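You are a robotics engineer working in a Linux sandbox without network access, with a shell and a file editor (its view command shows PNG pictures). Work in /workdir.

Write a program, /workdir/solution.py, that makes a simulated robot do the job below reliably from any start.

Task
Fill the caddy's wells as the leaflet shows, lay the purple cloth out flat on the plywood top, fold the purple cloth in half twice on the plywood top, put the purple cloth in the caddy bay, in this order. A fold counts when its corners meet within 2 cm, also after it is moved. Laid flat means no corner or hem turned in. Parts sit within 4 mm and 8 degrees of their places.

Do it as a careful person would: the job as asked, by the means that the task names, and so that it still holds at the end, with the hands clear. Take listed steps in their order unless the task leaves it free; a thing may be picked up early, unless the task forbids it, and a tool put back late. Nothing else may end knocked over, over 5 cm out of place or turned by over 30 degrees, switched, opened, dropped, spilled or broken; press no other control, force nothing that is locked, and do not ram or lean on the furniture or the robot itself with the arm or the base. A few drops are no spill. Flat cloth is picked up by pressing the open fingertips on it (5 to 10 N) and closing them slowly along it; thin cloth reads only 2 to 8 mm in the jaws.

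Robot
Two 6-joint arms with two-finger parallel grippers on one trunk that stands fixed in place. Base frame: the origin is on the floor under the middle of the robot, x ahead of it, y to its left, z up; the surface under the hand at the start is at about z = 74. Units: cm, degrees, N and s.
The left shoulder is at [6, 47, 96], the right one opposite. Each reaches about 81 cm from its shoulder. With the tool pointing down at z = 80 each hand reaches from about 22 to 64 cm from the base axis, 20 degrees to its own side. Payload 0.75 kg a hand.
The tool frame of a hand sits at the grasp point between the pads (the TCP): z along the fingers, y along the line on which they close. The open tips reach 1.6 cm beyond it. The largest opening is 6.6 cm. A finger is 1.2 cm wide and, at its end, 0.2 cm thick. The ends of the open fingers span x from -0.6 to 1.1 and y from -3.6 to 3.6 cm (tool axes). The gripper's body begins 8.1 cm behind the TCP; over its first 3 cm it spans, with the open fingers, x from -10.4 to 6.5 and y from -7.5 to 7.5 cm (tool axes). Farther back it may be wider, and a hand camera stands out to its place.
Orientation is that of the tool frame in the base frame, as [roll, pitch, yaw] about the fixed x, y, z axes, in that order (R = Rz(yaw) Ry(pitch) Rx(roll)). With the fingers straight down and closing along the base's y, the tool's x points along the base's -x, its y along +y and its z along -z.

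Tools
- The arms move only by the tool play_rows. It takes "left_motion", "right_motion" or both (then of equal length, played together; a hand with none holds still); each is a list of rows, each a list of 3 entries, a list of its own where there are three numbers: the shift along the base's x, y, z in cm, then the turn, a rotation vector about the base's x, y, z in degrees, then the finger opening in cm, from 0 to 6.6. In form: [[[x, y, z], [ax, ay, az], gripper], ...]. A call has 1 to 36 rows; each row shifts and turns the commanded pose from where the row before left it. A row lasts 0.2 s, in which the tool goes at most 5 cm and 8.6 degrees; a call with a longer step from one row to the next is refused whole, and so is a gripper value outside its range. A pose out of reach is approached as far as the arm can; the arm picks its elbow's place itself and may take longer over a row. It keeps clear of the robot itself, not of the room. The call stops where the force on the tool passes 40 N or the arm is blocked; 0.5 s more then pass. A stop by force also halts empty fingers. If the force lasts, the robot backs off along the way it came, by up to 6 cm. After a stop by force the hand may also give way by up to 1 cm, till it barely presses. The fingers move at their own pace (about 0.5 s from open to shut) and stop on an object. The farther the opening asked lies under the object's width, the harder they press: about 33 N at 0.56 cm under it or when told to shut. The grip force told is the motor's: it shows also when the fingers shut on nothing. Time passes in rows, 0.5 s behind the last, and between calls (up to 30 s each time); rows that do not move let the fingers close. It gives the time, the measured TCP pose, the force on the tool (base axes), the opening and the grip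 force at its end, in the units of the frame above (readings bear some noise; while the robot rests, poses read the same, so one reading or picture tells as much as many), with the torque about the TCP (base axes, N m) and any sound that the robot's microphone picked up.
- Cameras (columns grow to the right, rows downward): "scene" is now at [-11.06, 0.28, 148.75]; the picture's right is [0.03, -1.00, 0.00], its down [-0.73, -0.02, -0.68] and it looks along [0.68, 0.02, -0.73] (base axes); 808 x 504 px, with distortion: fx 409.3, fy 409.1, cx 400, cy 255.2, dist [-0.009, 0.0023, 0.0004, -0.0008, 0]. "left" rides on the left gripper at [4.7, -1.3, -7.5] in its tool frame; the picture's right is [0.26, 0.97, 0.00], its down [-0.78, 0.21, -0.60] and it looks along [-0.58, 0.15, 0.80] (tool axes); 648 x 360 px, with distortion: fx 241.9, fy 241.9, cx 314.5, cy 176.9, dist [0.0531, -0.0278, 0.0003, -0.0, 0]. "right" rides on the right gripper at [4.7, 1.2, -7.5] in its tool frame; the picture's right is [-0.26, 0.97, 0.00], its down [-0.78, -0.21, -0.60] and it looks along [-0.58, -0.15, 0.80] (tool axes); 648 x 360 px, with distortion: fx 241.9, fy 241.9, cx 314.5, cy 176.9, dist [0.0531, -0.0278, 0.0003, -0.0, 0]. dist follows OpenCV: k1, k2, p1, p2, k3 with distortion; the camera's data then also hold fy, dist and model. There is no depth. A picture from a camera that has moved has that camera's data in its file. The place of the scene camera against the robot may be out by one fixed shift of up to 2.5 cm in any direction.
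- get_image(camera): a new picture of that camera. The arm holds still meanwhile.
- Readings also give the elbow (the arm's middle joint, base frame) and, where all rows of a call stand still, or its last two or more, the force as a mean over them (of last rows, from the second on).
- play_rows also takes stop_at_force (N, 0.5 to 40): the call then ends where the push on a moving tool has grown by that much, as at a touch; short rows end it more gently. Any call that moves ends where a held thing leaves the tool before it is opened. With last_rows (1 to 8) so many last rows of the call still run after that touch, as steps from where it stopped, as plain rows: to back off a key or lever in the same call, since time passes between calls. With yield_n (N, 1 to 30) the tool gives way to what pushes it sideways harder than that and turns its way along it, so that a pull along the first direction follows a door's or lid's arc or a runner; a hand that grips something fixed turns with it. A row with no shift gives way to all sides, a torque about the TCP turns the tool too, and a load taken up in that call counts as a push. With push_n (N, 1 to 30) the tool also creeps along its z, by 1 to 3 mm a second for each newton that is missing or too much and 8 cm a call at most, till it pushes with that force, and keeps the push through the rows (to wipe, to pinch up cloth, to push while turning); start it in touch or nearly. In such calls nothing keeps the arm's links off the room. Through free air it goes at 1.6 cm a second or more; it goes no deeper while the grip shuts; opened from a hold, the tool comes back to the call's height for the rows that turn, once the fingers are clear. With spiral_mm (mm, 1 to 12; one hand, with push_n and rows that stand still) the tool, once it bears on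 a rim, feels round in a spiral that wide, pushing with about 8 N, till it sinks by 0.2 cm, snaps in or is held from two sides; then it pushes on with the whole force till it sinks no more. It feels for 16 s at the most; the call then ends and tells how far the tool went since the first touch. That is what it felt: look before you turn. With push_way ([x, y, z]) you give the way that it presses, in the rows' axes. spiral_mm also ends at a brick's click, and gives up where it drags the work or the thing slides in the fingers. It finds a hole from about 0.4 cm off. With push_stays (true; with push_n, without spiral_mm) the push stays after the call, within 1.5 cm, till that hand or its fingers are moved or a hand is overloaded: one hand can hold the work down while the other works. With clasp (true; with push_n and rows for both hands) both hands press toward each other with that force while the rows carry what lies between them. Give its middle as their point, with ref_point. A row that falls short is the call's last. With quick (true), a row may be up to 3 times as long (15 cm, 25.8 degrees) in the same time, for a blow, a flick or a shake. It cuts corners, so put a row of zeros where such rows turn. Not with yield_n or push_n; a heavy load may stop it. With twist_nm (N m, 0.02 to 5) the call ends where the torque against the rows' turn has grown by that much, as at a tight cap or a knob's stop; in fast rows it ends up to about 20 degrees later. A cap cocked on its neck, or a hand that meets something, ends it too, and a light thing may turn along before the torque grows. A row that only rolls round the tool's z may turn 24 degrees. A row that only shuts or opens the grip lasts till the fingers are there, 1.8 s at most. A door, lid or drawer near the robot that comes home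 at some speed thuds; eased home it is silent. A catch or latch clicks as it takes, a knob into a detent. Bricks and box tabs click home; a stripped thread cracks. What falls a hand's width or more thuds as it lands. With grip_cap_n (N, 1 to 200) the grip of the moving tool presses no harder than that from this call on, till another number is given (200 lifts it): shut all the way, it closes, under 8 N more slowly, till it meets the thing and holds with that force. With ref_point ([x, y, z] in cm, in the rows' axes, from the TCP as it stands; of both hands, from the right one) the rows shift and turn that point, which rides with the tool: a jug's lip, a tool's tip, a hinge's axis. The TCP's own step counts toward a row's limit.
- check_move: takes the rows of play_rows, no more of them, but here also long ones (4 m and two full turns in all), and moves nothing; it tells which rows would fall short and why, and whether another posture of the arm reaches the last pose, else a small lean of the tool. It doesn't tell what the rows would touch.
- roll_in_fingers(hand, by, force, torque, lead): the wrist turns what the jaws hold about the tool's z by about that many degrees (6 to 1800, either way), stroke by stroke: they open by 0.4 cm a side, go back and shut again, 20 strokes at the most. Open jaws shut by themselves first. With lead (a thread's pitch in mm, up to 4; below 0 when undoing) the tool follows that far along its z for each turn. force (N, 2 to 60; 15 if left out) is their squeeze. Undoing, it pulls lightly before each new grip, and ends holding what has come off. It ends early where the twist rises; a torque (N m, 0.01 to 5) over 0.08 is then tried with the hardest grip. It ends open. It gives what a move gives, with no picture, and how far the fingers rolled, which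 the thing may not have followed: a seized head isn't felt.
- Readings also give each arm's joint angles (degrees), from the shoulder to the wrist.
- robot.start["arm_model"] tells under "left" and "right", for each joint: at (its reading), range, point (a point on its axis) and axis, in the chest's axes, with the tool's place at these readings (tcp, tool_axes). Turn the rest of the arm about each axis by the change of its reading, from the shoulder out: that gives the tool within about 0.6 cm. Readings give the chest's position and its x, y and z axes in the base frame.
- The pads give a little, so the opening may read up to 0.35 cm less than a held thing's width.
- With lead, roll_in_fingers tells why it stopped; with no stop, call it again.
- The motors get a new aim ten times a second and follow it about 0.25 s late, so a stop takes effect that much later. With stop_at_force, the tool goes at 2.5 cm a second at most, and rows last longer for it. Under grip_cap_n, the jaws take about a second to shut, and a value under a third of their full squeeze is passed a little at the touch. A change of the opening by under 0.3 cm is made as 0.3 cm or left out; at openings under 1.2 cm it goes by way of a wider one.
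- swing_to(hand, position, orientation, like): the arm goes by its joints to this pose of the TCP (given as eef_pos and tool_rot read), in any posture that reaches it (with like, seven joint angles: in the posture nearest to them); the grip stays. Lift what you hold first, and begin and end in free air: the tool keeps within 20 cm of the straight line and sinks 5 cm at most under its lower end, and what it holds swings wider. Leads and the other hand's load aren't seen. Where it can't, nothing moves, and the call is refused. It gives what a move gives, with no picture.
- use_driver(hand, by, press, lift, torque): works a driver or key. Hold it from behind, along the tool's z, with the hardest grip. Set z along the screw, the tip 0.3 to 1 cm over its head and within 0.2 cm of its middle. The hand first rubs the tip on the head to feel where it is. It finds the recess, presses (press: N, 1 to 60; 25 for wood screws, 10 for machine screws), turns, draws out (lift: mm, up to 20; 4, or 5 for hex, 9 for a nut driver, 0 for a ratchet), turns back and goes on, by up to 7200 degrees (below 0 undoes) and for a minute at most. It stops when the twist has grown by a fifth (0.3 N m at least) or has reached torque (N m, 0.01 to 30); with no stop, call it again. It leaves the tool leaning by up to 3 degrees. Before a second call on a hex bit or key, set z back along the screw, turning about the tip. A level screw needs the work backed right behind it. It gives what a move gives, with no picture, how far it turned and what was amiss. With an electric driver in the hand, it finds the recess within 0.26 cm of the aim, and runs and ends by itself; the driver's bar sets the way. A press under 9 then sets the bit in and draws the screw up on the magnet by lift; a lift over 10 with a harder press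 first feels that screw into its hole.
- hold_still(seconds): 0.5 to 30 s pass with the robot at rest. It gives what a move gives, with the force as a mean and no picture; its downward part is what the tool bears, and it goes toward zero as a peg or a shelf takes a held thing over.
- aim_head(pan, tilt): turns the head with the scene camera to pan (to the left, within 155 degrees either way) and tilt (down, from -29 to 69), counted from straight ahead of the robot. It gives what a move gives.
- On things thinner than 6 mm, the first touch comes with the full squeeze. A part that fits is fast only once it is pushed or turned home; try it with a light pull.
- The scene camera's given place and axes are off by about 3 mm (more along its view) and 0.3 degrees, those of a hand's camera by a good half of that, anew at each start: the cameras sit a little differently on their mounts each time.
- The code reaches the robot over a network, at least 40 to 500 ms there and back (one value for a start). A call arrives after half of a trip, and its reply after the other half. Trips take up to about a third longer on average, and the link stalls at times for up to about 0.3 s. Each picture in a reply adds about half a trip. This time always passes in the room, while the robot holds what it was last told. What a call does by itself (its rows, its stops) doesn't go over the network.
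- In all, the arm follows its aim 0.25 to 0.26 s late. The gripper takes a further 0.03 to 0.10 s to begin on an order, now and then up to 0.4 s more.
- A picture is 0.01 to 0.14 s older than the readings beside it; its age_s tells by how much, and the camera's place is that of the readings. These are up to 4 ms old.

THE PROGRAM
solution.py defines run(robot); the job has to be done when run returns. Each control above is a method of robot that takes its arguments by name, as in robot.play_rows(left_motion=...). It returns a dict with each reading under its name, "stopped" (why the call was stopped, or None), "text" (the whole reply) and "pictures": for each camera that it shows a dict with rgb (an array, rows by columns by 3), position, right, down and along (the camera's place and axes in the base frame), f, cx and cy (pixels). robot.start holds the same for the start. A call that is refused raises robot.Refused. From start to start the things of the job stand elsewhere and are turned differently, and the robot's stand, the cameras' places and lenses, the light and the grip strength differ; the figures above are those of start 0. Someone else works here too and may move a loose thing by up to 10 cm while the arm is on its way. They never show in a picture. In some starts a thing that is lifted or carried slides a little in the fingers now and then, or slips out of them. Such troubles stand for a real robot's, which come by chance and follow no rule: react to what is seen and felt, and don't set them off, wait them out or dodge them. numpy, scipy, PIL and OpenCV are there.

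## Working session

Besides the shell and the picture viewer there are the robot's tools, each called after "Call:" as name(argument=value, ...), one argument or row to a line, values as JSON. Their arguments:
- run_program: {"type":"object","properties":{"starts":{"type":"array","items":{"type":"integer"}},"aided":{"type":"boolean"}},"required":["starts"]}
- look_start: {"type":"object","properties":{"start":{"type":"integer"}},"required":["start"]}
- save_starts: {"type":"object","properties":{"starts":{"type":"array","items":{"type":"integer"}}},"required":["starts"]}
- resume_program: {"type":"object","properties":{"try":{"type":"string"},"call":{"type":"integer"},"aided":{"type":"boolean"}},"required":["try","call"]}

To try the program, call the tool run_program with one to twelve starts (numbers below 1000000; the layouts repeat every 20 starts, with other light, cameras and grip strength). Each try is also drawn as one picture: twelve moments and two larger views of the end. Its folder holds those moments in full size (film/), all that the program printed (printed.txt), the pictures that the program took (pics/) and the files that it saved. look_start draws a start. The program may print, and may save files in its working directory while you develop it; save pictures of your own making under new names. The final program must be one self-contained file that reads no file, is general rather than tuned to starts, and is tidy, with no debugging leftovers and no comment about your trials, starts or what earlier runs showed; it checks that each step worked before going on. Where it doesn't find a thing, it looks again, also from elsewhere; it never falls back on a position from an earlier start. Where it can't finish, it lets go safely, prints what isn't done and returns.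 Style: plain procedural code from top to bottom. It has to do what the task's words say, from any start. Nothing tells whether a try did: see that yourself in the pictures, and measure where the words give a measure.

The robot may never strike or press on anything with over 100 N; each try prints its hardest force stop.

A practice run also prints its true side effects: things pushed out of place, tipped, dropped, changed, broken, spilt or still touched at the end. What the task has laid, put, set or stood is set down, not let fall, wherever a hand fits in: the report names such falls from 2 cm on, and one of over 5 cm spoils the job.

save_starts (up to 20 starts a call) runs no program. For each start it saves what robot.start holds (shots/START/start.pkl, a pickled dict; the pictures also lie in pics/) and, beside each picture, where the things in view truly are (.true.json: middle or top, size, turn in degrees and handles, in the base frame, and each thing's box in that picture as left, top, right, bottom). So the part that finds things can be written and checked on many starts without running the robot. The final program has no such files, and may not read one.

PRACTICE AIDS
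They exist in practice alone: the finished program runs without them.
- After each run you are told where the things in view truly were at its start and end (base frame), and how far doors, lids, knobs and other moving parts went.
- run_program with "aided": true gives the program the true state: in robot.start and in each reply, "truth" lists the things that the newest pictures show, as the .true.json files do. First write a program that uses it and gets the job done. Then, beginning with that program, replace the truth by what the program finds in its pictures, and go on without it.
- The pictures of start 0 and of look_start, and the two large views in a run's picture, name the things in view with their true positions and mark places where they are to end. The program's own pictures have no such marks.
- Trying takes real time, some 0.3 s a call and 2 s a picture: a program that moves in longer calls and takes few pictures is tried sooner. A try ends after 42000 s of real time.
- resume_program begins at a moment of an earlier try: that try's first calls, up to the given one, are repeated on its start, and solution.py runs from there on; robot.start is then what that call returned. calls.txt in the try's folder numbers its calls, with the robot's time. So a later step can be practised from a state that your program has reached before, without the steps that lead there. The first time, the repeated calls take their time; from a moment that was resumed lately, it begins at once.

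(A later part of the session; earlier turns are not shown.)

```bash
cd /workdir && cat src/calib.py && cut -c1-260 runs/035_start62/log.txt | grep -n -i -E "plan|survey|red|entry|in by|down|seated|closed" | sed -n 1,200p
```

```text
# ------------------------------------------ fitting the arms to the caddy

# Views of the caddy for an arm: turn from the line shoulder-caddy, tilt of the tool, distance of the camera.
CALIBRATION_VIEWS = [(0, 12, 29), (-65, 8, 26), (-35, 32, 23), (0, 40, 31), (35, 32, 23), (65, 8, 26)]


def find_caddy(job):
    """Find the caddy, the top and the leaflet in the scene picture, trying other head poses if need be."""
    for pan, tilt in ((0, 49), (-12, 45), (12, 54), (0, 40)):
        take_readings(job, job["robot"].aim_head(pan=pan, tilt=tilt))
        job["scene_error"] = np.zeros(6)
        cam = scene_look(job)
        fitted, caddy, _, count, share = fit_caddy(cam, search_caddy(cam, job["table"]),
                                                   [0.01, 0.01, 1.5, 0.3, 0.3, 0.01, 3, 3, 5], (4, 3, 2, 2))
        note("caddy", caddy["pos"], caddy["yaw"], count, share)
        if count > 120 and share > 0.6:
            job["caddy"] = caddy
            job["scene_error"] = np.r_[fitted["pos"] - cam["pos"], vec_rot(fitted["axes"].T @ cam["axes"])]
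            job["light"]["scene"] = fitted["light"] = light_of(fitted, beside_caddy(job))
            if fitted["light"] and find_top(job, fitted):
                return True
    return False


def add_sighting(job, cam, settled):
    """Fit the hand's camera to the caddy it sees, and the arm's errors to all such fits."""
    arm = job[cam["hand"]]
    spread = [0.6] * 3 + [1.5] * 3 if settled else [1.8] * 3 + [4.0] * 3
    start = coarse_turn(cam, job["caddy"], 3.0 if settled else 10.5)
    fitted, _, information, count, share = fit_caddy(cam, job["caddy"], spread + [1e-3] * 3, start=start)
    if count < 150 or share < 0.65:
        note("no sighting", count, share)
        return False
    doubt = 0.3 * np.linalg.inv(information + 1e-3 * np.eye(6)) + np.diag([0.02] * 3 + [0.05] * 3) ** 2
    sightings = arm["sightings"] + [(cam["q"], fitted["pos"], fitted["axes"], np.linalg.cholesky(np.linalg.inv(doubt)).T)]
    errors, misses = fit_errors(cam["hand"], arm["errors"], arm["mount"], sightings)
    note("sighting", count, share, "shift", fitted["pos"] - cam["pos"], "misses", misses.round(1))
    if misses.max() > 7:
        return False
    arm.update(errors=errors, sightings=sightings)
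    return True


def calibration_pose(job, hand, swing, tilt, distance):
    """The reachable pose, high over the parts, that is nearest to the wanted view of the caddy."""
    target = caddy_point(job["caddy"], 6, 0, CADDY_HEIGHT)
    toward = heading(target - SHOULDER[hand])
    best = (np.inf, None)
    for share in (1.0, 0.8, 0.6, 0.4):
        for more_tilt in (0, 7, 14, 21, 28):
            for farther in (0, 3, 6, 10, 15):
                pos, rot = viewing_pose(job, hand, target, distance + farther,
                                        tool_rot(toward + swing * share, tilt + more_tilt))
                cost = 30 * (1 - share) + 0.5 * more_tilt + farther
                if (cost < best[0] and pos[2] > job["table"] + 18 and 23 < pos[0] < target[0] + 7
                        and joint_margin(joints_at(job, hand, pos, rot)) > 3):
                    best = (cost, (pos, rot))
    return best[1]


def calibrate(job, hand):
    """Look at the caddy from several sides to learn where the hand truly is."""
    lights = []
    for view in CALIBRATION_VIEWS:
        pose = calibration_pose(job, hand, *view)
        if pose is not None:
            cross_to(job, hand, pose, FULL_OPEN, rest=2)
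            cam = hand_look(job, hand)
            add_sighting(job, cam, len(job[hand]["sightings"]) >= 3)
            lights.append(light_of(placed_camera(job, cam), beside_caddy(job)))
    lights = [light for light in lights if light]
    if lights:
        job["light"][hand] = (np.median([light[0] for light in lights], 0), np.median([light[1] for light in lights]))
    return len(job[hand]["sightings"]) >= 3 and bool(lights)
12:[20 36 100] search red 1.0 False 1.13 [50.0, -29.0, 74.0]
13:[20 36 100] search red 1.0 True 1.01 [47.52, -28.73, 76.5]
24:[20 36 101] survey {'blue': ([1.28, -0.22, 0.0], 0, 0), 'red': ([-0.57, -0.02, 0.0], 0, -3), 'teal': ([0.18, -0.42, 0.0], 0, 0), 'green': ([0.26, -0.29, 0.0], 0, 11), 'orange': ([-0.07, -0.22, 0.0], 0, 0), 'tin': ([0.23, -0.12, 0.0], 0, 0), 'white': ([-0.07, -
25:[20 36 101] plan tin {'cost': 5.285617778807478, 'grasp': (4.25, 53, 330), 'turn': 90, 'spot': None} least 0.35 3.55
27:[22 43 113] refine red [50.52, -28.94, 74.01] 76.41 [(109, 0.9732142857142857)] 0.65 0.92
32:[26 50 128] closed 5.54 5.62
39:[33 65 195] entry [-0.03, 0.05, 1.06] [-0.19, -0.06, -0.57] true ([-0.11, 0.08, 3.6], 1, 0, 'caddy', [41.0, 0.0], -90.0)
40:[34 68 207] in by 0.8? -0.01 [-11.2, -7.9, 5.9] true ([-0.11, -0.12, 1.8], 0, 0, 'caddy', [41.0, 0.0], -90.0)
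41:[35 70 218] down? 0.19 [-10.0, -7.8, 6.0] true ([-0.11, -0.12, 0.2], 0, 0, 'caddy', [41.0, 0.0], -90.0)
44:[38 74 235] seated? tin 94 0.83 true ([-0.01, -0.12, -0.0], 0, 0, 'caddy', [41.0, 0.0], -90.0)
45:[38 74 236] plan blue {'cost': 4.161911571623535, 'grasp': (6.3999999999999995, 39, 30), 'turn': 15, 'spot': None} least 0.81 3.2
47:[40 78 249] plan blue {'cost': 3.876173262398425, 'grasp': (6.3999999999999995, 32, 30), 'turn': 15, 'spot': None} least 0.68 3.2
53:[46 87 290] closed 4.39 4.48
60:[52 97 342] entry [0.24, -0.02, 1.19] [-0.2, -0.06, -0.36] true ([0.19, 0.01, 3.8], 1, 0, 'caddy', [41.0, 0.0], -90.0)
61:[53 100 351] in by 0.8? 0.12 [2.2, 2.0, 3.3] true ([-0.01, 0.01, 2.0], 0, 0, 'caddy', [41.0, 0.0], -90.0)
62:[54 102 359] down? -0.09 [-4.7, -3.3, 3.4] true ([-0.11, -0.09, 0.0], 1, 0, 'caddy', [41.0, 0.0], -90.0)
65:[57 106 372] seated? blue 85 0.74 true ([-0.11, -0.09, 0.0], 0, 0, 'caddy', [41.0, 0.0], -90.0)
66:[57 106 372] plan green {'cost': 4.2422399767556245, 'grasp': (4.3999999999999995, 32, 270), 'turn': 180, 'spot': None} least 0.03 2.84
68:[59 111 389] refine red [50.49, -28.97, 73.96] 76.42 [(85, 0.9659090909090909)] 0.71 0.94
70:[59 111 389] plan green {'cost': 4.22508318930176, 'grasp': (4.3999999999999995, 32, 90), 'turn': 0, 'spot': None} least 0.04 2.84
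77:[66 127 440] closed 3.6 3.8
85:[72 137 493] entry [0.34, 0.2, 0.92] [0.06, -0.14, 0.18] true ([0.2, 0.03, 3.6], 0, 0, 'caddy', [41.0, 0.0], -90.0)
89:[75 141 513] entry [-0.04, -0.02, 0.88] [-0.03, -0.15, 0.05] true ([-0.2, -0.17, 3.6], 0, 0, 'caddy', [41.0, 0.0], -90.0)
90:[76 144 523] in by 0.8? -0.01 [-2.9, -0.8, 3.3] true ([-0.2, -0.07, 1.9], 0, 0, 'caddy', [41.0, 0.0], -90.0)
91:[77 146 535] down? 0.02 [-7.7, -4.3, 3.1] true ([-0.2, -0.17, 0.2], 0, 0, 'caddy', [41.0, 0.0], -90.0)
94:[80 150 555] seated? green 85 0.96 true ([-0.2, -0.07, 0.0], 0, 0, 'caddy', [41.0, 0.0], -90.0)
95:[80 150 555] plan red {'cost': 11.177019457550761, 'grasp': (9.25, 39, 255), 'turn': 180, 'spot': None} least 0.04 9.76
97:[82 156 579] refine red [50.52, -29.0, 73.96] 78.69 [(85, 0.9550561797752809)] 0.59 0.92
99:[84 159 590] refine red [50.55, -29.02, 73.96] 78.75 [(86, 0.9772727272727273)] 0.58 0.92
100:[84 159 590] approached red ([-0.03, -0.05, -0.04], 0, 1)
102:[86 163 605] closed 1.99 2.1
104:[89 170 644] load red [0.07, 0.06, -0.04] [-0.03, -0.01, -4.34] (47, 0.8103448275862069) ([0.1, -0.2, 0.18], 0, -5)
108:[93 175 674] load red [-0.0, 0.0, -0.0] [-0.03, 0.0, -0.23] (42, 0.7368421052631579) ([0.07, -0.04, 0.11], 1, -4)
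110:[93 175 674] entry [-0.02, -0.17, 1.01] [-0.24, 0.11, -0.35] true ([-0.11, -0.21, 3.5], 1, 4, 'caddy', [41.0, 0.0], -90.0)
111:[94 178 688] in by 0.8? 0.75 [5.0, 5.1, 8.0] true ([-0.01, 0.19, 2.5], 1, 4, 'caddy', [41.0, 0.0], -90.0)
112:[97 181 709] load red [-0.01, -0.0, 0.0] [-0.04, 0.03, 0.77] (49, 0.8448275862068966) ([0.11, -0.01, 0.17], 2, -4)
114:[97 181 709] entry [0.03, -0.01, 0.97] [-0.03, -0.03, 0.44] true ([-0.11, -0.11, 3.4], 2, 5, 'caddy', [41.0, 0.0], -90.0)
115:[98 184 718] in by 0.8? 0.74 [11.7, 9.0, 8.2] true ([0.09, 0.09, 2.5], 2, 3, 'caddy', [41.0, 0.0], -90.0)
116:[101 187 738] load red [0.0, 0.0, 0.01] [-0.02, 0.04, 0.87] (47, 0.8245614035087719) ([0.16, 0.04, 0.11], 2, -3)
118:[101 187 738] entry [-0.17, 0.04, 1.11] [-0.09, -0.09, 0.38] true ([-0.41, -0.31, 3.6], 2, 4, 'caddy', [41.0, 0.0], -90.0)
119:[102 190 752] in by 0.8? 0.75 [0.7, 1.4, 6.0] true ([-0.01, -0.11, 2.5], 2, 3, 'caddy', [41.0, 0.0], -90.0)
120:[105 193 776] load red [0.01, 0.01, 0.0] [-0.02, 0.03, 0.14] (49, 0.8596491228070176) ([0.14, -0.02, 0.16], 3, -3)
122:[105 193 776] entry [0.11, 0.05, 0.95] [-0.03, 0.19, -0.16] true ([-0.01, 0.19, 3.4], 3, 3, 'caddy', [41.0, 0.0], -90.0)
123:[106 196 789] in by 0.8? 0.81 [1.8, 0.6, 8.3] true ([0.09, 0.29, 2.6], 2, 3, 'caddy', [41.0, 0.0], -90.0)
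124:[109 199 810] load red [-0.0, -0.01, 0.0] [-0.03, 0.04, 0.42] (46, 0.8070175438596491) ([0.18, -0.05, 0.15], 3, -2)
126:[109 199 811] entry [0.02, -0.11, 0.95] [-0.11, -0.31, 0.28] true ([-0.41, -0.11, 3.4], 3, 3, 'caddy', [41.0, 0.0], -90.0)
127:[110 202 824] in by 0.8? 0.85 [1.2, 0.3, 7.5] true ([-0.41, 0.29, 2.6], 1, 3, 'caddy', [41.0, 0.0], -90.0)
128:[113 205 847] load red [0.02, 0.01, -0.0] [0.0, 0.01, -0.28] (47, 0.8245614035087719) ([0.21, 0.04, 0.15], 3, -3)
130:[113 205 847] entry [0.12, -0.04, 1.05] [0.07, 0.14, -0.19] true ([0.09, -0.21, 3.5], 3, 3, 'caddy', [41.0, 0.0], -90.0)
131:[114 208 862] in by 0.8? 0.76 [1.5, 0.3, 6.7] true ([0.09, 0.09, 2.5], 2, 3, 'caddy', [41.0, 0.0], -90.0)
133:[118 217 901] load red [0.02, 0.0, -0.02] [0.01, 0.01, -0.12] (47, 0.8245614035087719) ([0.08, -0.31, 0.06], 1, -3)
134:[120 220 913] load red [0.0, 0.0, 0.0] [0.02, -0.0, -0.0] (52, 0.9122807017543859) ([-0.03, -0.26, -0.04], 2, -3)
136:[123 226 936] plan red {'cost': 11.173996068718882, 'grasp': (9.25, 39, 255), 'turn': 180, 'spot': None} least 0.04 9.76
137:[125 228 943] refine red [50.39, -28.74, 73.97] 83.75 [(82, 0.9879518072289156)] 0.56 0.92
139:[127 231 950] refine red [50.36, -28.73, 73.96] 83.46 [(85, 0.9883720930232558)] 0.59 0.93
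140:[127 231 950] approached red ([-0.03, -0.06, -0.04], 0, 0)
142:[129 235 961] closed 1.99 2.1
145:[133 243 990] load red [0.09, 0.02, -0.02] [0.01, -0.0, -1.8] (25, 0.45454545454545453) ([0.19, -0.42, 0.21], 1, 17)
149:[137 249 1016] load red [0.13, 0.09, -0.04] [0.03, -0.0, -2.26] (36, 0.6428571428571429) ([0.1, -0.24, 0.21], 1, 15)
151:[137 249 1016] entry [0.15, -0.14, 1.03] [-0.33, 0.04, -1.43] true ([-0.01, 0.09, 3.4], 1, -17, 'caddy', [41.0, 0.0], -90.0)
152:[138 251 1027] in by 0.8? 0.93 [-0.8, -1.2, 8.9] true ([-0.01, 0.59, 2.6], 0, -16, 'caddy', [41.0, 0.0], -90.0)
154:[141 255 1043] load red [-0.01, -0.05, 0.0] [0.01, 0.03, 1.5] (31, 0.5636363636363636) ([0.11, -0.32, 0.25], 1, 17)
156:[141 255 1043] entry [0.01, 0.01, 0.95] [0.38, -0.05, 0.51] true ([-0.11, 0.19, 3.3], 1, -16, 'caddy', [41.0, 0.0], -90.0)
157:[142 258 1055] in by 0.8? 0.92 [-5.2, -5.9, 8.5] true ([0.09, 0.39, 2.6], 0, -16, 'caddy', [41.0, 0.0], -90.0)
159:[145 261 1075] load red [-0.03, -0.05, 0.0] [-0.01, 0.02, 1.4] (32, 0.5614035087719298) ([0.18, -0.32, 0.24], 1, 18)
161:[145 261 1075] entry [-0.07, 0.09, 0.94] [-0.17, 0.06, 0.97] true ([-0.31, 0.09, 3.3], 1, -16, 'caddy', [41.0, 0.0], -90.0)
162:[146 264 1086] in by 0.8? 0.93 [-0.8, -1.6, 9.6] true ([-0.43, 0.1, 2.6], 1, -16, 'caddy', [41.1, 0.2], -91.0)
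164:[149 268 1099] load red [0.04, 0.01, -0.01] [0.01, 0.02, 0.52] (32, 0.5714285714285714) ([0.2, -0.28, 0.16], 2, 18)
166:[149 268 1099] entry [0.05, -0.12, 0.97] [-0.02, 0.19, 0.24] true ([-0.33, 0.2, 3.4], 2, -16, 'caddy', [41.1, 0.2], -91.0)
167:[150 271 1112] in by 0.8? 0.95 [2.6, 1.9, 8.8] true ([-0.24, 0.6, 2.6], 1, -17, 'caddy', [41.1, 0.2], -91.0)
169:[153 274 1129] load red [0.04, 0.0, -0.01] [-0.01, 0.01, 0.13] (32, 0.5714285714285714) ([0.14, -0.22, 0.21], 2, 18)
171:[153 274 1130] entry [0.05, -0.24, 0.72] [-0.56, 0.09, -0.03] true ([-0.53, -0.1, 3.1], 2, -17, 'caddy', [41.1, 0.2], -91.0)
172:[154 277 1139] in by 0.8? 0.94 [-1.3, -2.7, 6.0] true ([-0.33, 0.4, 2.6], 1, -17, 'caddy', [41.1, 0.2], -91.0)
174:[157 280 1155] load red [0.03, 0.0, -0.01] [0.02, 0.02, 0.35] (31, 0.5535714285714286) ([0.15, -0.21, 0.16], 1, 18)
176:[157 280 1155] entry [-0.02, 0.25, 1.27] [0.46, -0.15, 0.16] true ([-0.23, 0.2, 3.7], 1, -17, 'caddy', [41.1, 0.2], -91.0)
177:[158 284 1168] in by 0.8? 0.94 [-0.6, -1.1, 7.0] true ([-0.13, 0.2, 2.6], 1, -17, 'caddy', [41.1, 0.2], -91.0)
180:[162 292 1218] load red [0.02, 0.02, 0.01] [0.02, 0.0, -0.48] (20, 0.35714285714285715) ([-0.13, -0.25, 0.21], 0, 18)
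182:[164 296 1239] load red [0.06, 0.03, -0.03] [0.02, 0.01, -0.55] (25, 0.44642857142857145) ([-0.13, -0.17, 0.04], 1, 18)
184:[167 302 1269] plan red {'cost': 11.166010354116047, 'grasp': (9.25, 39, 255), 'turn': 180, 'spot': None} least 0.01 9.76
185:[169 304 1281] refine red [50.4, -28.68, 74.02] 65.85 [(82, 0.9425287356321839)] 0.67 0.98
186:[169 304 1281] plan red {'cost': 11.20658681185358, 'grasp': (9.25, 39, 255), 'turn': 180, 'spot': None} least 0.03 9.76
187:[171 307 1295] refine red [50.52, -28.68, 73.99] 65.9 [(88, 1.0)] 0.59 0.92
190:[173 310 1306] refine red [50.51, -28.7, 73.97] 65.73 [(85, 0.9770114942528736)] 0.58 0.91
191:[173 310 1306] approached red ([-0.08, -0.02, -0.03], 0, 1)
193:[175 314 1320] closed 1.99 2.1
196:[178 321 1362] load red [0.1, 0.04, -0.02] [-0.05, -0.01, -4.63] (41, 0.7068965517241379) ([0.08, -0.11, 0.15], 1, -5)
200:[182 327 1391] load red [0.01, -0.0, -0.01] [-0.06, 0.02, -0.05] (42, 0.7241379310344828) ([0.05, -0.09, 0.16], 1, -5)
202:[182 327 1391] entry [0.17, -0.01, 1.06] [-0.17, 0.0, -0.24] true ([-0.13, -0.1, 3.5], 1, 6, 'caddy', [41.1, 0.2], -91.0)
203:[183 330 1406] in by 0.8? 0.77 [4.2, 2.3, 8.6] true ([-0.13, 0.1, 2.5], 1, 6, 'caddy', [41.1, 0.3], -91.0)
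204:[186 333 1426] load red [-0.01, -0.0, 0.0] [-0.05, 0.02, 0.37] (44, 0.7586206896551724) ([0.1, -0.12, 0.11], 1, -5)
206:[186 333 1426] entry [0.04, -0.0, 0.81] [0.2, -0.26, 0.19] true ([-0.32, -0.2, 3.3], 1, 6, 'caddy', [41.1, 0.3], -91.0)
207:[187 336 1438] in by 0.8? 0.74 [2.1, 0.9, 7.3] true ([-0.13, 0.1, 2.5], 0, 5, 'caddy', [41.1, 0.3], -91.0)
208:[190 339 1459] load red [-0.01, 0.01, 0.01] [-0.05, 0.02, -0.0] (49, 0.8448275862068966) ([0.13, -0.15, 0.15], 0, -4)
210:[190 339 1459] entry [-0.01, 0.08, 1.05] [0.17, 0.11, 0.07] true ([-0.42, -0.3, 3.5], 0, 5, 'caddy', [41.1, 0.3], -91.0)
211:[191 342 1470] in by 0.8? 0.82 [9.8, 8.9, 7.9] true ([-0.22, -0.2, 2.6], 1, 5, 'caddy', [41.1, 0.3], -91.0)
212:[194 345 1485] load red [-0.01, 0.04, 0.02] [-0.0, 0.02, 0.46] (50, 0.8771929824561403) ([0.08, -0.14, 0.13], 2, -4)
214:[194 345 1485] entry [-0.14, -0.2, 0.82] [-0.47, 0.29, -0.05] true ([-0.43, -0.1, 3.3], 2, 5, 'caddy', [41.1, 0.3], -91.0)
215:[195 348 1493] in by 0.8? 0.85 [3.7, 2.7, 7.5] true ([-0.23, 0.2, 2.6], 1, 5, 'caddy', [41.1, 0.3], -91.0)
216:[198 351 1505] load red [0.0, 0.01, 0.01] [-0.02, 0.03, 0.56] (46, 0.8070175438596491) ([0.19, 0.0, 0.19], 2, -3)
218:[198 351 1505] entry [-0.07, 0.06, 0.98] [0.06, -0.2, 0.43] true ([-0.72, -0.21, 3.4], 2, 5, 'caddy', [41.1, 0.3], -91.0)
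219:[199 354 1513] in by 0.8? 0.85 [1.4, 1.6, 6.0] true ([-0.43, 0.1, 2.6], 1, 4, 'caddy', [41.1, 0.3], -91.0)
220:[202 357 1527] load red [0.01, 0.02, 0.0] [0.01, 0.01, -0.19] (47, 0.8245614035087719) ([0.12, -0.02, 0.13], 2, -3)
222:[202 357 1527] entry [0.28, 0.02, 1.23] [0.3, -0.28, -0.25] true ([0.08, -0.29, 3.7], 2, 4, 'caddy', [41.1, 0.3], -91.0)
223:[203 360 1538] in by 0.8? 0.84 [4.1, 4.2, 7.6] true ([-0.23, 0.1, 2.6], 1, 5, 'caddy', [41.1, 0.3], -91.0)
225:[207 369 1579] load red [0.02, 0.02, -0.01] [0.04, -0.01, -0.14] (49, 0.8596491228070176) ([0.02, -0.27, 0.07], 1, -3)
226:[209 372 1596] load red [0.0, -0.0, -0.0] [0.03, -0.01, 0.1] (51, 0.8947368421052632) ([-0.0, -0.16, -0.06], 2, -3)
228:[212 379 1621] plan red {'cost': 11.206581580530287, 'grasp': (9.25, 39, 255), 'turn': 180, 'spot': None} least 0.03 9.76
229:[214 380 1630] refine red [50.34, -28.45, 74.04] 63.28 [(53, 0.6235294117647059)] 0.57 0.96
232:[216 383 1642] refine red [50.53, -28.45, 73.92] 69.92 [(84, 0.9767441860465116)] 0.56 0.91
233:[216 383 1642] approached red ([-0.07, -0.06, -0.08], 0, 1)
235:[218 387 1654] closed 1.99 2.1
238:[221 394 1679] load red [0.1, 0.0, 0.07] [-0.08, -0.01, -4.69] (36, 0.631578947368421) ([0.13, -0.2, 0.16], 2, -5)
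242:[225 400 1701] load red [0.0, -0.01, -0.01] [-0.07, 0.02, -0.06] (38, 0.6666666666666666) ([0.06, -0.13, 0.13], 1, -5)
244:[225 400 1701] entry [0.19, -0.12, 0.94] [0.26, -0.08, -0.03] true ([-0.12, -0.3, 3.4], 1, 6, 'caddy', [41.1, 0.3], -91.0)
245:[226 403 1709] in by 0.8? 0.8 [-2.2, -4.8, 6.6] true ([-0.13, -0.1, 2.5], 1, 6, 'caddy', [41.1, 0.3], -91.0)
247:[229 406 1722] load red [-0.02, -0.02, -0.0] [-0.07, 0.02, 0.42] (37, 0.6491228070175439) ([0.08, -0.09, 0.09], 2, -5)
249:[229 406 1722] entry [0.09, 0.09, 0.99] [-0.32, 0.18, 0.2] true ([-0.23, -0.1, 3.5], 2, 6, 'caddy', [41.1, 0.3], -91.0)
250:[230 409 1731] in by 0.8? 0.75 [12.4, 10.5, 6.8] true ([-0.13, 0.1, 2.5], 1, 5, 'caddy', [41.1, 0.3], -91.0)
252:[233 412 1750] load red [0.01, 0.04, 0.01] [-0.05, 0.02, -0.13] (42, 0.7241379310344828) ([0.08, -0.11, 0.13], 1, -5)
254:[233 412 1750] entry [0.08, 0.11, 1.22] [0.26, -0.27, -0.11] true ([-0.32, -0.3, 3.7], 1, 6, 'caddy', [41.1, 0.3], -91.0)
255:[234 415 1766] in by 0.8? 0.83 [4.6, 4.5, 7.8] true ([-0.32, -0.3, 2.6], 1, 5, 'caddy', [41.1, 0.3], -91.0)
257:[237 419 1785] load red [0.01, 0.03, 0.01] [-0.04, 0.01, 0.15] (42, 0.7241379310344828) ([0.04, -0.06, 0.08], 1, -5)
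259:[237 419 1785] entry [-0.16, -0.09, 0.97] [-0.0, -0.05, 0.18] true ([-0.43, -0.1, 3.5], 1, 6, 'caddy', [41.1, 0.3], -91.0)
260:[238 422 1801] in by 0.8? 0.85 [-0.3, -0.1, 8.0] true ([-0.23, 0.3, 2.6], 0, 5, 'caddy', [41.1, 0.3], -91.0)
261:[241 425 1824] load red [-0.02, 0.01, 0.01] [-0.05, 0.02, 0.27] (45, 0.7758620689655172) ([0.15, -0.14, 0.13], 1, -4)
263:[241 425 1824] entry [0.08, -0.08, 0.93] [-0.07, -0.1, -0.01] true ([-0.52, -0.2, 3.4], 1, 5, 'caddy', [41.1, 0.3], -91.0)
264:[242 428 1841] in by 0.8? 0.84 [2.2, 1.5, 8.4] true ([-0.43, 0.1, 2.6], 0, 5, 'caddy', [41.1, 0.3], -91.0)
265:[245 431 1866] load red [0.0, 0.02, 0.01] [-0.02, 0.0, -0.23] (45, 0.7894736842105263) ([0.12, -0.09, 0.11], 1, -4)
267:[245 431 1866] entry [-0.04, -0.08, 1.1] [-0.13, -0.0, -0.15] true ([-0.22, -0.3, 3.6], 1, 5, 'caddy', [41.1, 0.3], -91.0)
268:[246 434 1881] in by 0.8? 0.8 [-1.0, -0.8, 6.6] true ([-0.03, 0.01, 2.5], 1, 5, 'caddy', [41.1, 0.3], -91.0)
270:[249 442 1932] load red [0.0, 0.01, -0.01] [-0.02, -0.01, -0.6] (49, 0.8448275862068966) ([-0.0, -0.13, 0.06], 0, -4)
271:[251 445 1953] load red [-0.01, -0.0, 0.01] [-0.03, 0.0, -0.04] (49, 0.8448275862068966) ([-0.13, -0.1, -0.07], 0, -4)
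273:[254 451 1988] plan red {'cost': 11.196550031946906, 'grasp': (9.25, 39, 255), 'turn': 180, 'spot': None} least 0.0 9.76
274:[256 453 1994] refine red [50.56, -28.31, 73.94] 74.86 [(83, 0.9880952380952381)] 0.57 0.93
277:[258 456 2001] refine red [50.56, -28.31, 73.94] 74.91 [(83, 1.0)] 0.57 0.92
278:[258 456 2001] approached red ([-0.04, -0.02, -0.06], 0, 1)
280:[260 460 2016] closed 1.99 2.1
283:[263 467 2066] load red [-0.11, 0.08, -0.07] [0.03, 0.04, 5.67] (30, 0.5357142857142857) ([0.19, -0.24, 0.18], 1, 29)
287:[267 472 2098] load red [0.02, 0.08, -0.01] [0.04, -0.02, -1.84] (33, 0.5789473684210527) ([0.08, -0.14, 0.21], 1, 27)
289:[267 472 2098] entry [-0.29, -0.0, 1.32] [-0.31, 0.24, -0.81] true ([-0.63, -0.1, 3.7], 1, -28, 'caddy', [41.1, 0.3], -91.0)
290:[268 475 2114] in by 0.8? 0.89 [-5.1, -4.6, 8.1] true ([-0.13, 0.2, 2.6], 1, -27, 'caddy', [41.1, 0.3], -91.0)
292:[271 478 2142] load red [0.0, 0.04, -0.0] [0.03, -0.01, -0.85] (29, 0.5087719298245614) ([0.09, -0.18, 0.15], 1, 27)
294:[271 478 2142] entry [0.12, 0.02, 0.75] [0.18, 0.05, -0.65] true ([-0.23, -0.1, 3.2], 1, -27, 'caddy', [41.1, 0.3], -91.0)
295:[272 481 2160] in by 0.8? 0.89 [2.2, 1.9, 7.9] true ([-0.13, 0.1, 2.6], 0, -27, 'caddy', [41.1, 0.3], -91.0)
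297:[275 485 2182] load red [0.0, 0.03, 0.0] [0.03, -0.01, -1.0] (29, 0.5087719298245614) ([0.02, -0.11, 0.22], 1, 27)
299:[275 485 2182] entry [0.03, -0.13, 0.92] [-0.16, -0.0, -0.48] true ([-0.32, -0.5, 3.3], 1, -27, 'caddy', [41.1, 0.3], -91.0)
300:[276 488 2202] in by 0.8? 0.88 [-2.1, -2.8, 7.4] true ([-0.23, 0.0, 2.6], 0, -26, 'caddy', [41.1, 0.3], -91.0)
302:[279 491 2229] load red [0.09, 0.11, -0.01] [0.06, -0.03, -3.17] (34, 0.5862068965517241) ([-0.04, -0.04, 0.11], 1, 24)
304:[279 491 2229] entry [-0.17, 0.09, 0.81] [0.01, 0.16, -1.48] true ([-0.33, 0.1, 3.3], 1, -26, 'caddy', [41.1, 0.3], -91.0)
305:[280 494 2247] in by 0.8? 0.88 [-8.2, -8.5, 4.4] true ([-0.03, 0.31, 2.6], 0, -25, 'caddy', [41.1, 0.3], -91.0)
307:[283 497 2271] load red [0.07, 0.09, -0.01] [0.05, -0.02, -2.64] (29, 0.5087719298245614) ([-0.0, 0.02, 0.07], 1, 23)
309:[283 497 2271] entry [0.27, 0.23, 1.38] [0.41, -0.33, -1.37] true ([-0.23, 0.0, 3.9], 1, -25, 'caddy', [41.1, 0.3], -91.0)
311:[286 501 2297] load red [-0.03, -0.02, 0.01] [0.03, -0.01, 0.35] (34, 0.5862068965517241) ([-0.03, -0.09, 0.14], 1, 25)
313:[286 501 2297] entry [-0.13, -0.09, 1.04] [-0.38, 0.02, 0.28] true ([-0.52, -0.2, 3.5], 1, -23, 'caddy', [41.1, 0.3], -91.0)
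314:[287 504 2317] in by 0.8? 0.87 [1.2, 1.0, 8.8] true ([-0.23, 0.1, 2.6], 0, -24, 'caddy', [41.1, 0.3], -91.0)
316:[290 508 2344] load red [0.04, 0.06, -0.0] [0.04, -0.01, -1.68] (30, 0.5172413793103449) ([-0.07, -0.03, 0.14], 1, 23)
318:[290 508 2344] entry [-0.02, 0.13, 0.95] [0.24, 0.08, -0.9] true ([-0.02, -0.19, 3.4], 1, -24, 'caddy', [41.1, 0.3], -91.0)
319:[291 511 2358] in by 0.8? 0.89 [-2.7, -1.8, 8.2] true ([0.07, -0.09, 2.6], 0, -23, 'caddy', [41.1, 0.3], -91.0)
322:[294 518 2406] load red [-0.03, -0.04, -0.01] [0.03, 0.0, 1.02] (21, 0.3684210526315789) ([0.01, -0.1, 0.09], 0, 26)
324:[296 522 2423] load red [-0.04, -0.04, -0.01] [0.03, 0.0, 1.15] (26, 0.45614035087719296) ([0.01, 0.01, 0.03], 1, 25)
326:[299 528 2451] plan teal {'cost': 3.4932394009342493, 'grasp': (5.2, 24, 45), 'turn': 0, 'spot': None} least 0.02 2.61
329:[301 533 2476] refine red [50.49, -28.65, 73.99] 50.66 [(101, 0.9711538461538461)] 0.45 0.91
334:[305 541 2501] closed 3.16 3.39
342:[311 551 2568] entry [0.42, -0.09, 0.73] [0.06, -0.05, -0.44] true ([0.38, -0.06, 3.3], 0, 0, 'caddy', [41.1, 0.3], -91.0)
346:[314 555 2595] entry [0.13, 0.05, 1.22] [0.06, 0.05, 0.01] true ([0.07, 0.13, 3.8], 0, 0, 'caddy', [41.1, 0.3], -91.0)
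347:[315 558 2612] in by 0.8? -0.02 [-2.8, -4.1, 3.6] true ([-0.12, 0.03, 1.8], 0, 0, 'caddy', [41.1, 0.3], -91.0)
348:[316 560 2626] down? -0.03 [2.8, 3.1, 3.1] true ([-0.12, 0.03, 0.0], 0, 0, 'caddy', [41.1, 0.3], -91.0)
351:[319 564 2651] seated? teal 75 0.87 true ([-0.12, 0.03, 0.0], 0, 0, 'caddy', [41.1, 0.3], -91.0)
352:[319 564 2652] plan white {'cost': 3.192405825262272, 'grasp': (4.8, 8, 0), 'turn': 0, 'spot': None} least 0.26 2.58
359:[325 575 2698] closed 2.07 2.2
365:[331 586 2766] entry [0.02, 0.17, 1.13] [-0.1, -0.13, -0.28] true ([-0.07, 0.26, 3.8], 1, 0, 'caddy', [41.1, 0.3], -91.0)
366:[332 589 2774] in by 0.8? -0.02 [2.9, 1.5, 3.6] true ([-0.07, 0.06, 1.9], 1, 1, 'caddy', [41.1, 0.3], -91.0)
367:[333 591 2785] down? -0.06 [-1.6, -0.3, 3.4] true ([-0.07, 0.06, 0.1], 1, 1, 'caddy', [41.1, 0.3], -91.0)
370:[336 595 2804] seated? white 36 1.0 true ([-0.07, -0.04, -0.0], 0, 0, 'caddy', [41.1, 0.3], -91.0)
371:[336 595 2806] plan orange {'cost': 3.2756407174377804, 'grasp': (6.25, 16, 30), 'turn': 30, 'spot': None} least 0.03 2.91
377:[342 607 2839] closed 1.94 2.1
383:[348 617 2865] entry [-0.03, 0.09, 1.14] [0.35, -0.07, -0.25] true ([-0.04, 0.15, 3.6], 0, 0, 'caddy', [41.1, 0.3], -91.0)
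384:[349 620 2871] in by 0.8? 0.06 [1.7, 1.5, 3.4] true ([0.06, 0.15, 1.8], 0, 0, 'caddy', [41.1, 0.3], -91.0)
385:[350 622 2876] down? 0.0 [5.5, 6.8, 6.5] true ([0.16, 0.15, -0.0], 0, 0, 'caddy', [41.1, 0.3], -91.0)
388:[353 626 2884] seated? orange 52 0.95 true ([0.16, 0.15, -0.0], 0, 0, 'caddy', [41.1, 0.3], -91.0)
389:[355 632 2894] END the cloth is untouched, and these parts are not in their wells: red
```

```bash
cd /workdir && for s in 61 64 67 72 66; do echo == $s; tail -8 runs/035_start$s/log.txt | cut -c1-250; grep -c entry runs/035_start$s/log.txt; done; cat src/grasp.py
```

```text
== 61
[281 423 1778] no sighting 79 0.22
[283 426 1789] no sighting 125 0.35
[285 428 1797] no sighting 141 0.42
[287 431 1809] no sighting 131 0.32
[289 434 1822] no sighting 143 0.34
[291 436 1831] no sighting 111 0.3
[293 443 1864] END the cloth is untouched, for the left hand couldn't see the caddy
[293 443 1864] GAPS end [10.2, 20.1, 17.1, 10.2, 4.9, 21.4] [[42.0, 27.2, 74.1], [49.3, 20.1, 74.1], [41.2, 24.7, 78.2], [51.6, 41.4, 74.3]] top 80.2
20
== 64
[241 365 1495] no sighting 105 0.34
[243 368 1501] no sighting 83 0.24
[245 370 1508] no sighting 131 0.36
[247 373 1520] no sighting 108 0.3
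[249 376 1530] no sighting 86 0.25
[251 378 1536] no sighting 83 0.3
[253 385 1553] END the cloth is untouched, for the left hand couldn't see the caddy
[253 385 1553] GAPS end [9.8, 20.8, 16.4, 8.5, 5.6, 20.7] [[40.4, 34.8, 74.1], [46.0, 26.7, 74.1], [39.1, 30.5, 77.4], [51.9, 46.5, 74.1]] top 78.8
19
== 67
[215 336 1437] no sighting 111 0.34
[217 339 1450] no sighting 52 0.19
[219 341 1461] no sighting 135 0.4
[221 344 1472] no sighting 134 0.37
[223 347 1480] no sighting 66 0.22
[225 350 1486] no sighting 79 0.28
[227 356 1505] END the cloth is untouched, for the left hand couldn't see the caddy
[227 356 1505] GAPS end [9.9, 18.2, 15.6, 9.7, 4.2, 21.8] [[31.2, 20.2, 74.1], [36.4, 11.8, 74.1], [30.1, 18.3, 77.7], [39.7, 33.3, 74.1]] top 80.9
17
== 72
[210 347 1370] no sighting 78 0.24
[212 350 1380] no sighting 132 0.36
[214 352 1387] no sighting 145 0.41
[216 355 1400] no sighting 96 0.26
[218 358 1416] no sighting 106 0.27
[220 361 1425] no sighting 111 0.3
[222 368 1453] END the cloth is untouched, for the left hand couldn't see the caddy
[222 368 1453] GAPS end [7.0, 12.9, 14.0, 8.5, 1.7, 16.7] [[43.9, 20.2, 74.1], [49.4, 15.9, 74.1], [43.3, 21.8, 74.1], [50.4, 32.6, 74.1]] top 80.9
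14
== 66
[163 256 995] no sighting 100 0.25
[165 259 1005] no sighting 136 0.36
[167 261 1011] no sighting 102 0.24
[169 264 1019] no sighting 125 0.32
[171 267 1029] no sighting 120 0.35
[173 269 1035] no sighting 132 0.37
[175 277 1055] END the cloth is untouched, for the left hand couldn't see the caddy
[175 277 1055] GAPS end [10.2, 18.3, 15.7, 9.9, 4.2, 18.0] [[39.3, 9.0, 74.1], [46.4, 1.7, 74.1], [38.4, 6.5, 77.3], [51.4, 19.0, 74.1]] top 79.6
9


# --------------------------------------------------------- planning a grasp

PAD = np.array([0.45, 0.0, 0.5])
AZIMUTHS, TILTS = range(0, 360, 15), (-16, -8, 0, 8, 16, 24, 32, 39, 46, 53, 60)
CARRY_HEIGHT, PICK_SLACK, PLACE_SLACK, REGRASP_COST = 13.4, 0.9, 0.6, 4.0


def grasp_heights(name):
    """Heights over the part's foot at which the pads may hold it: low, high on the body, on the cap."""
    body, length = PARTS[name][0][2], PARTS[name][-1][2]
    low = max(CADDY_HEIGHT - BAY_FLOOR + 1.45, length - 4.8)
    return [low] + [body - 1.0] * (body - 1.0 > low + 0.5) + [length - 0.55] * (length - 0.55 > body or length < 5)


def grasp_width(name, height, azimuth):
    """The part's width between the pads; None where they would not meet its faces squarely."""
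    size = next(piece[0] for piece in PARTS[name] if height < piece[2])
    return size[0] if len(size) == 1 else None if azimuth % 90 else size[azimuth % 180 == 0]


def grasp_pose(pose, grasp):
    """The tool's pose for a grasp (height, tilt, azimuth) of a part that has this pose."""
    rot = pose[1] @ tool_rot(grasp[2], grasp[1])
    return pose[0] + pose[1][:, 2] * grasp[0] - rot @ PAD, rot


def hover_distance(job, pose, lowest):
    """How far the tool has to draw back along its axis for a thing at the height lowest to clear the parts."""
    return min(20.0, (job["table"] + CARRY_HEIGHT - lowest) / max(-pose[1][2, 2], 0.3))


def grasp_costs(job, name, pose, slack, any_turn=False):
    """What each grasp of the part costs at this pose, by height, tilt and azimuth; inf where it can't be done."""
    heights = grasp_heights(name)
    costs = np.full((len(heights), len(TILTS), len(AZIMUTHS)), np.inf)
    for index in np.ndindex(costs.shape):
        grasp = (heights[index[0]], TILTS[index[1]], AZIMUTHS[index[2]])
        width = grasp_width(name, grasp[0], 90 if any_turn else grasp[2])
        tool = grasp_pose(pose, grasp)
        if width is None or tool[1][2, 2] > -0.45:
            continue
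        q = joints_at(job, "right", *tool)
        margin = joint_margin(q)
        if margin < -2.5:
            continue
        hover = hover_distance(job, tool, tool[0][2] - 1.6)
        points = hand_points(min(width + 2 * slack, FULL_OPEN)) @ tool[1].T
        path = np.array([backed(tool, share * hover)[0] for share in (0, 0.15, 0.33, 0.6, 1)] + [tool[0] + h * UP for h in (3, 7, 12)])
        ground = ground_clearance(job, tool[0] + points)
        own = ground if any_turn else part_distance(name, *pose, path[:3, None] + points).min(0)
        fingers, body = np.split(np.minimum(ground, own), [-len(BODY_POINTS)])
        if min(fingers.min(), body.min() - 0.3) < 0.05:
            continue
        around = clearance(job, path[:, None] + points, name).min()
        above = min(joint_margin(joints_at(job, "right", *high)) for high in (backed(tool, hover), raised(tool, CARRY_HEIGHT)))
        posture = 0.02 * abs(grasp[1]) + 0.006 * abs(q[5]) + 0.5 * max(0, 4 - margin) + 0.25 * max(0, -above)
        swing = 4 * (1 - pose[1][2, 2]) * max(0, abs(grasp[0] - 0.47 * PARTS[name][-1][2]) - 1.3)
        costs[index] = (posture + swing + 10 * max(0, 0.3 - fingers.min()) + 3 * max(0, 1.3 - body.min())
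                        + 8 * max(0, 1.2 - around) ** 2 + 100 * max(0, 0.15 - around))
    return costs


def seating_costs(job, name):
    """The grasp costs at the part's well, with a liking for low grasps, a good view of the foot and a squared part."""
    costs = grasp_costs(job, name, well_pose(job, name), PLACE_SLACK) + 0.05 * np.maximum(0, 14 - np.array(TILTS))[:, None]
    for row, height in zip(costs, grasp_heights(name)):
        row += 0.4 * height + 5.0 * (part_symmetry(name) > 0 and height > PARTS[name][0][2])
    return costs


def cheapest(name, costs):
    index = np.unravel_index(np.argmin(costs), costs.shape)
    return float(costs[index]), (grasp_heights(name)[index[0]], TILTS[index[1]], AZIMUTHS[index[2]])


def cheapest_transfer(name, here, there):
    """The best grasp that suits both places, and by how much the part ends up turned about its axis."""
    return min((*cheapest(name, here + np.roll(there, -turn // 15, 2)), turn) for turn in range(0, 360, part_symmetry(name) or 15))


def plan_transfer(job, name):
    """How to take a part and where to: into its well, or to the bay for a better grasp. None if there is no way."""
    pick, seat = grasp_costs(job, name, job["loose"][name], PICK_SLACK), seating_costs(job, name)
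    cost, grasp, turn = cheapest_transfer(name, pick, seat)
    plan = {"cost": cost, "grasp": grasp, "turn": turn, "spot": None}
    for spot in ((-5.5, 0.0), (-3.0, 3.5), (-8.0, -3.5)):
        pose = (caddy_point(job["caddy"], *spot, BAY_FLOOR), np.eye(3))
        if plan["cost"] <= pick.min() + seat.min() + REGRASP_COST + 1.0:
            break
        if clearance(job, pose[0][None] + UP, name)[0] < 3.9:
            continue
        stop = grasp_costs(job, name, pose, PICK_SLACK, any_turn=True)
        for turn in AZIMUTHS:
            there = np.roll(stop, -turn // 15, 2)
            cost, grasp = cheapest(name, pick + there)
            cost += REGRASP_COST + cheapest_transfer(name, there, seat)[0]
            if cost < plan["cost"]:
                plan = {"cost": cost, "grasp": grasp, "turn": turn, "spot": pose[0]}
    note("plan", name, plan, "least", pick.min(), seat.min())
    return plan if plan["cost"] < 80 else None
```

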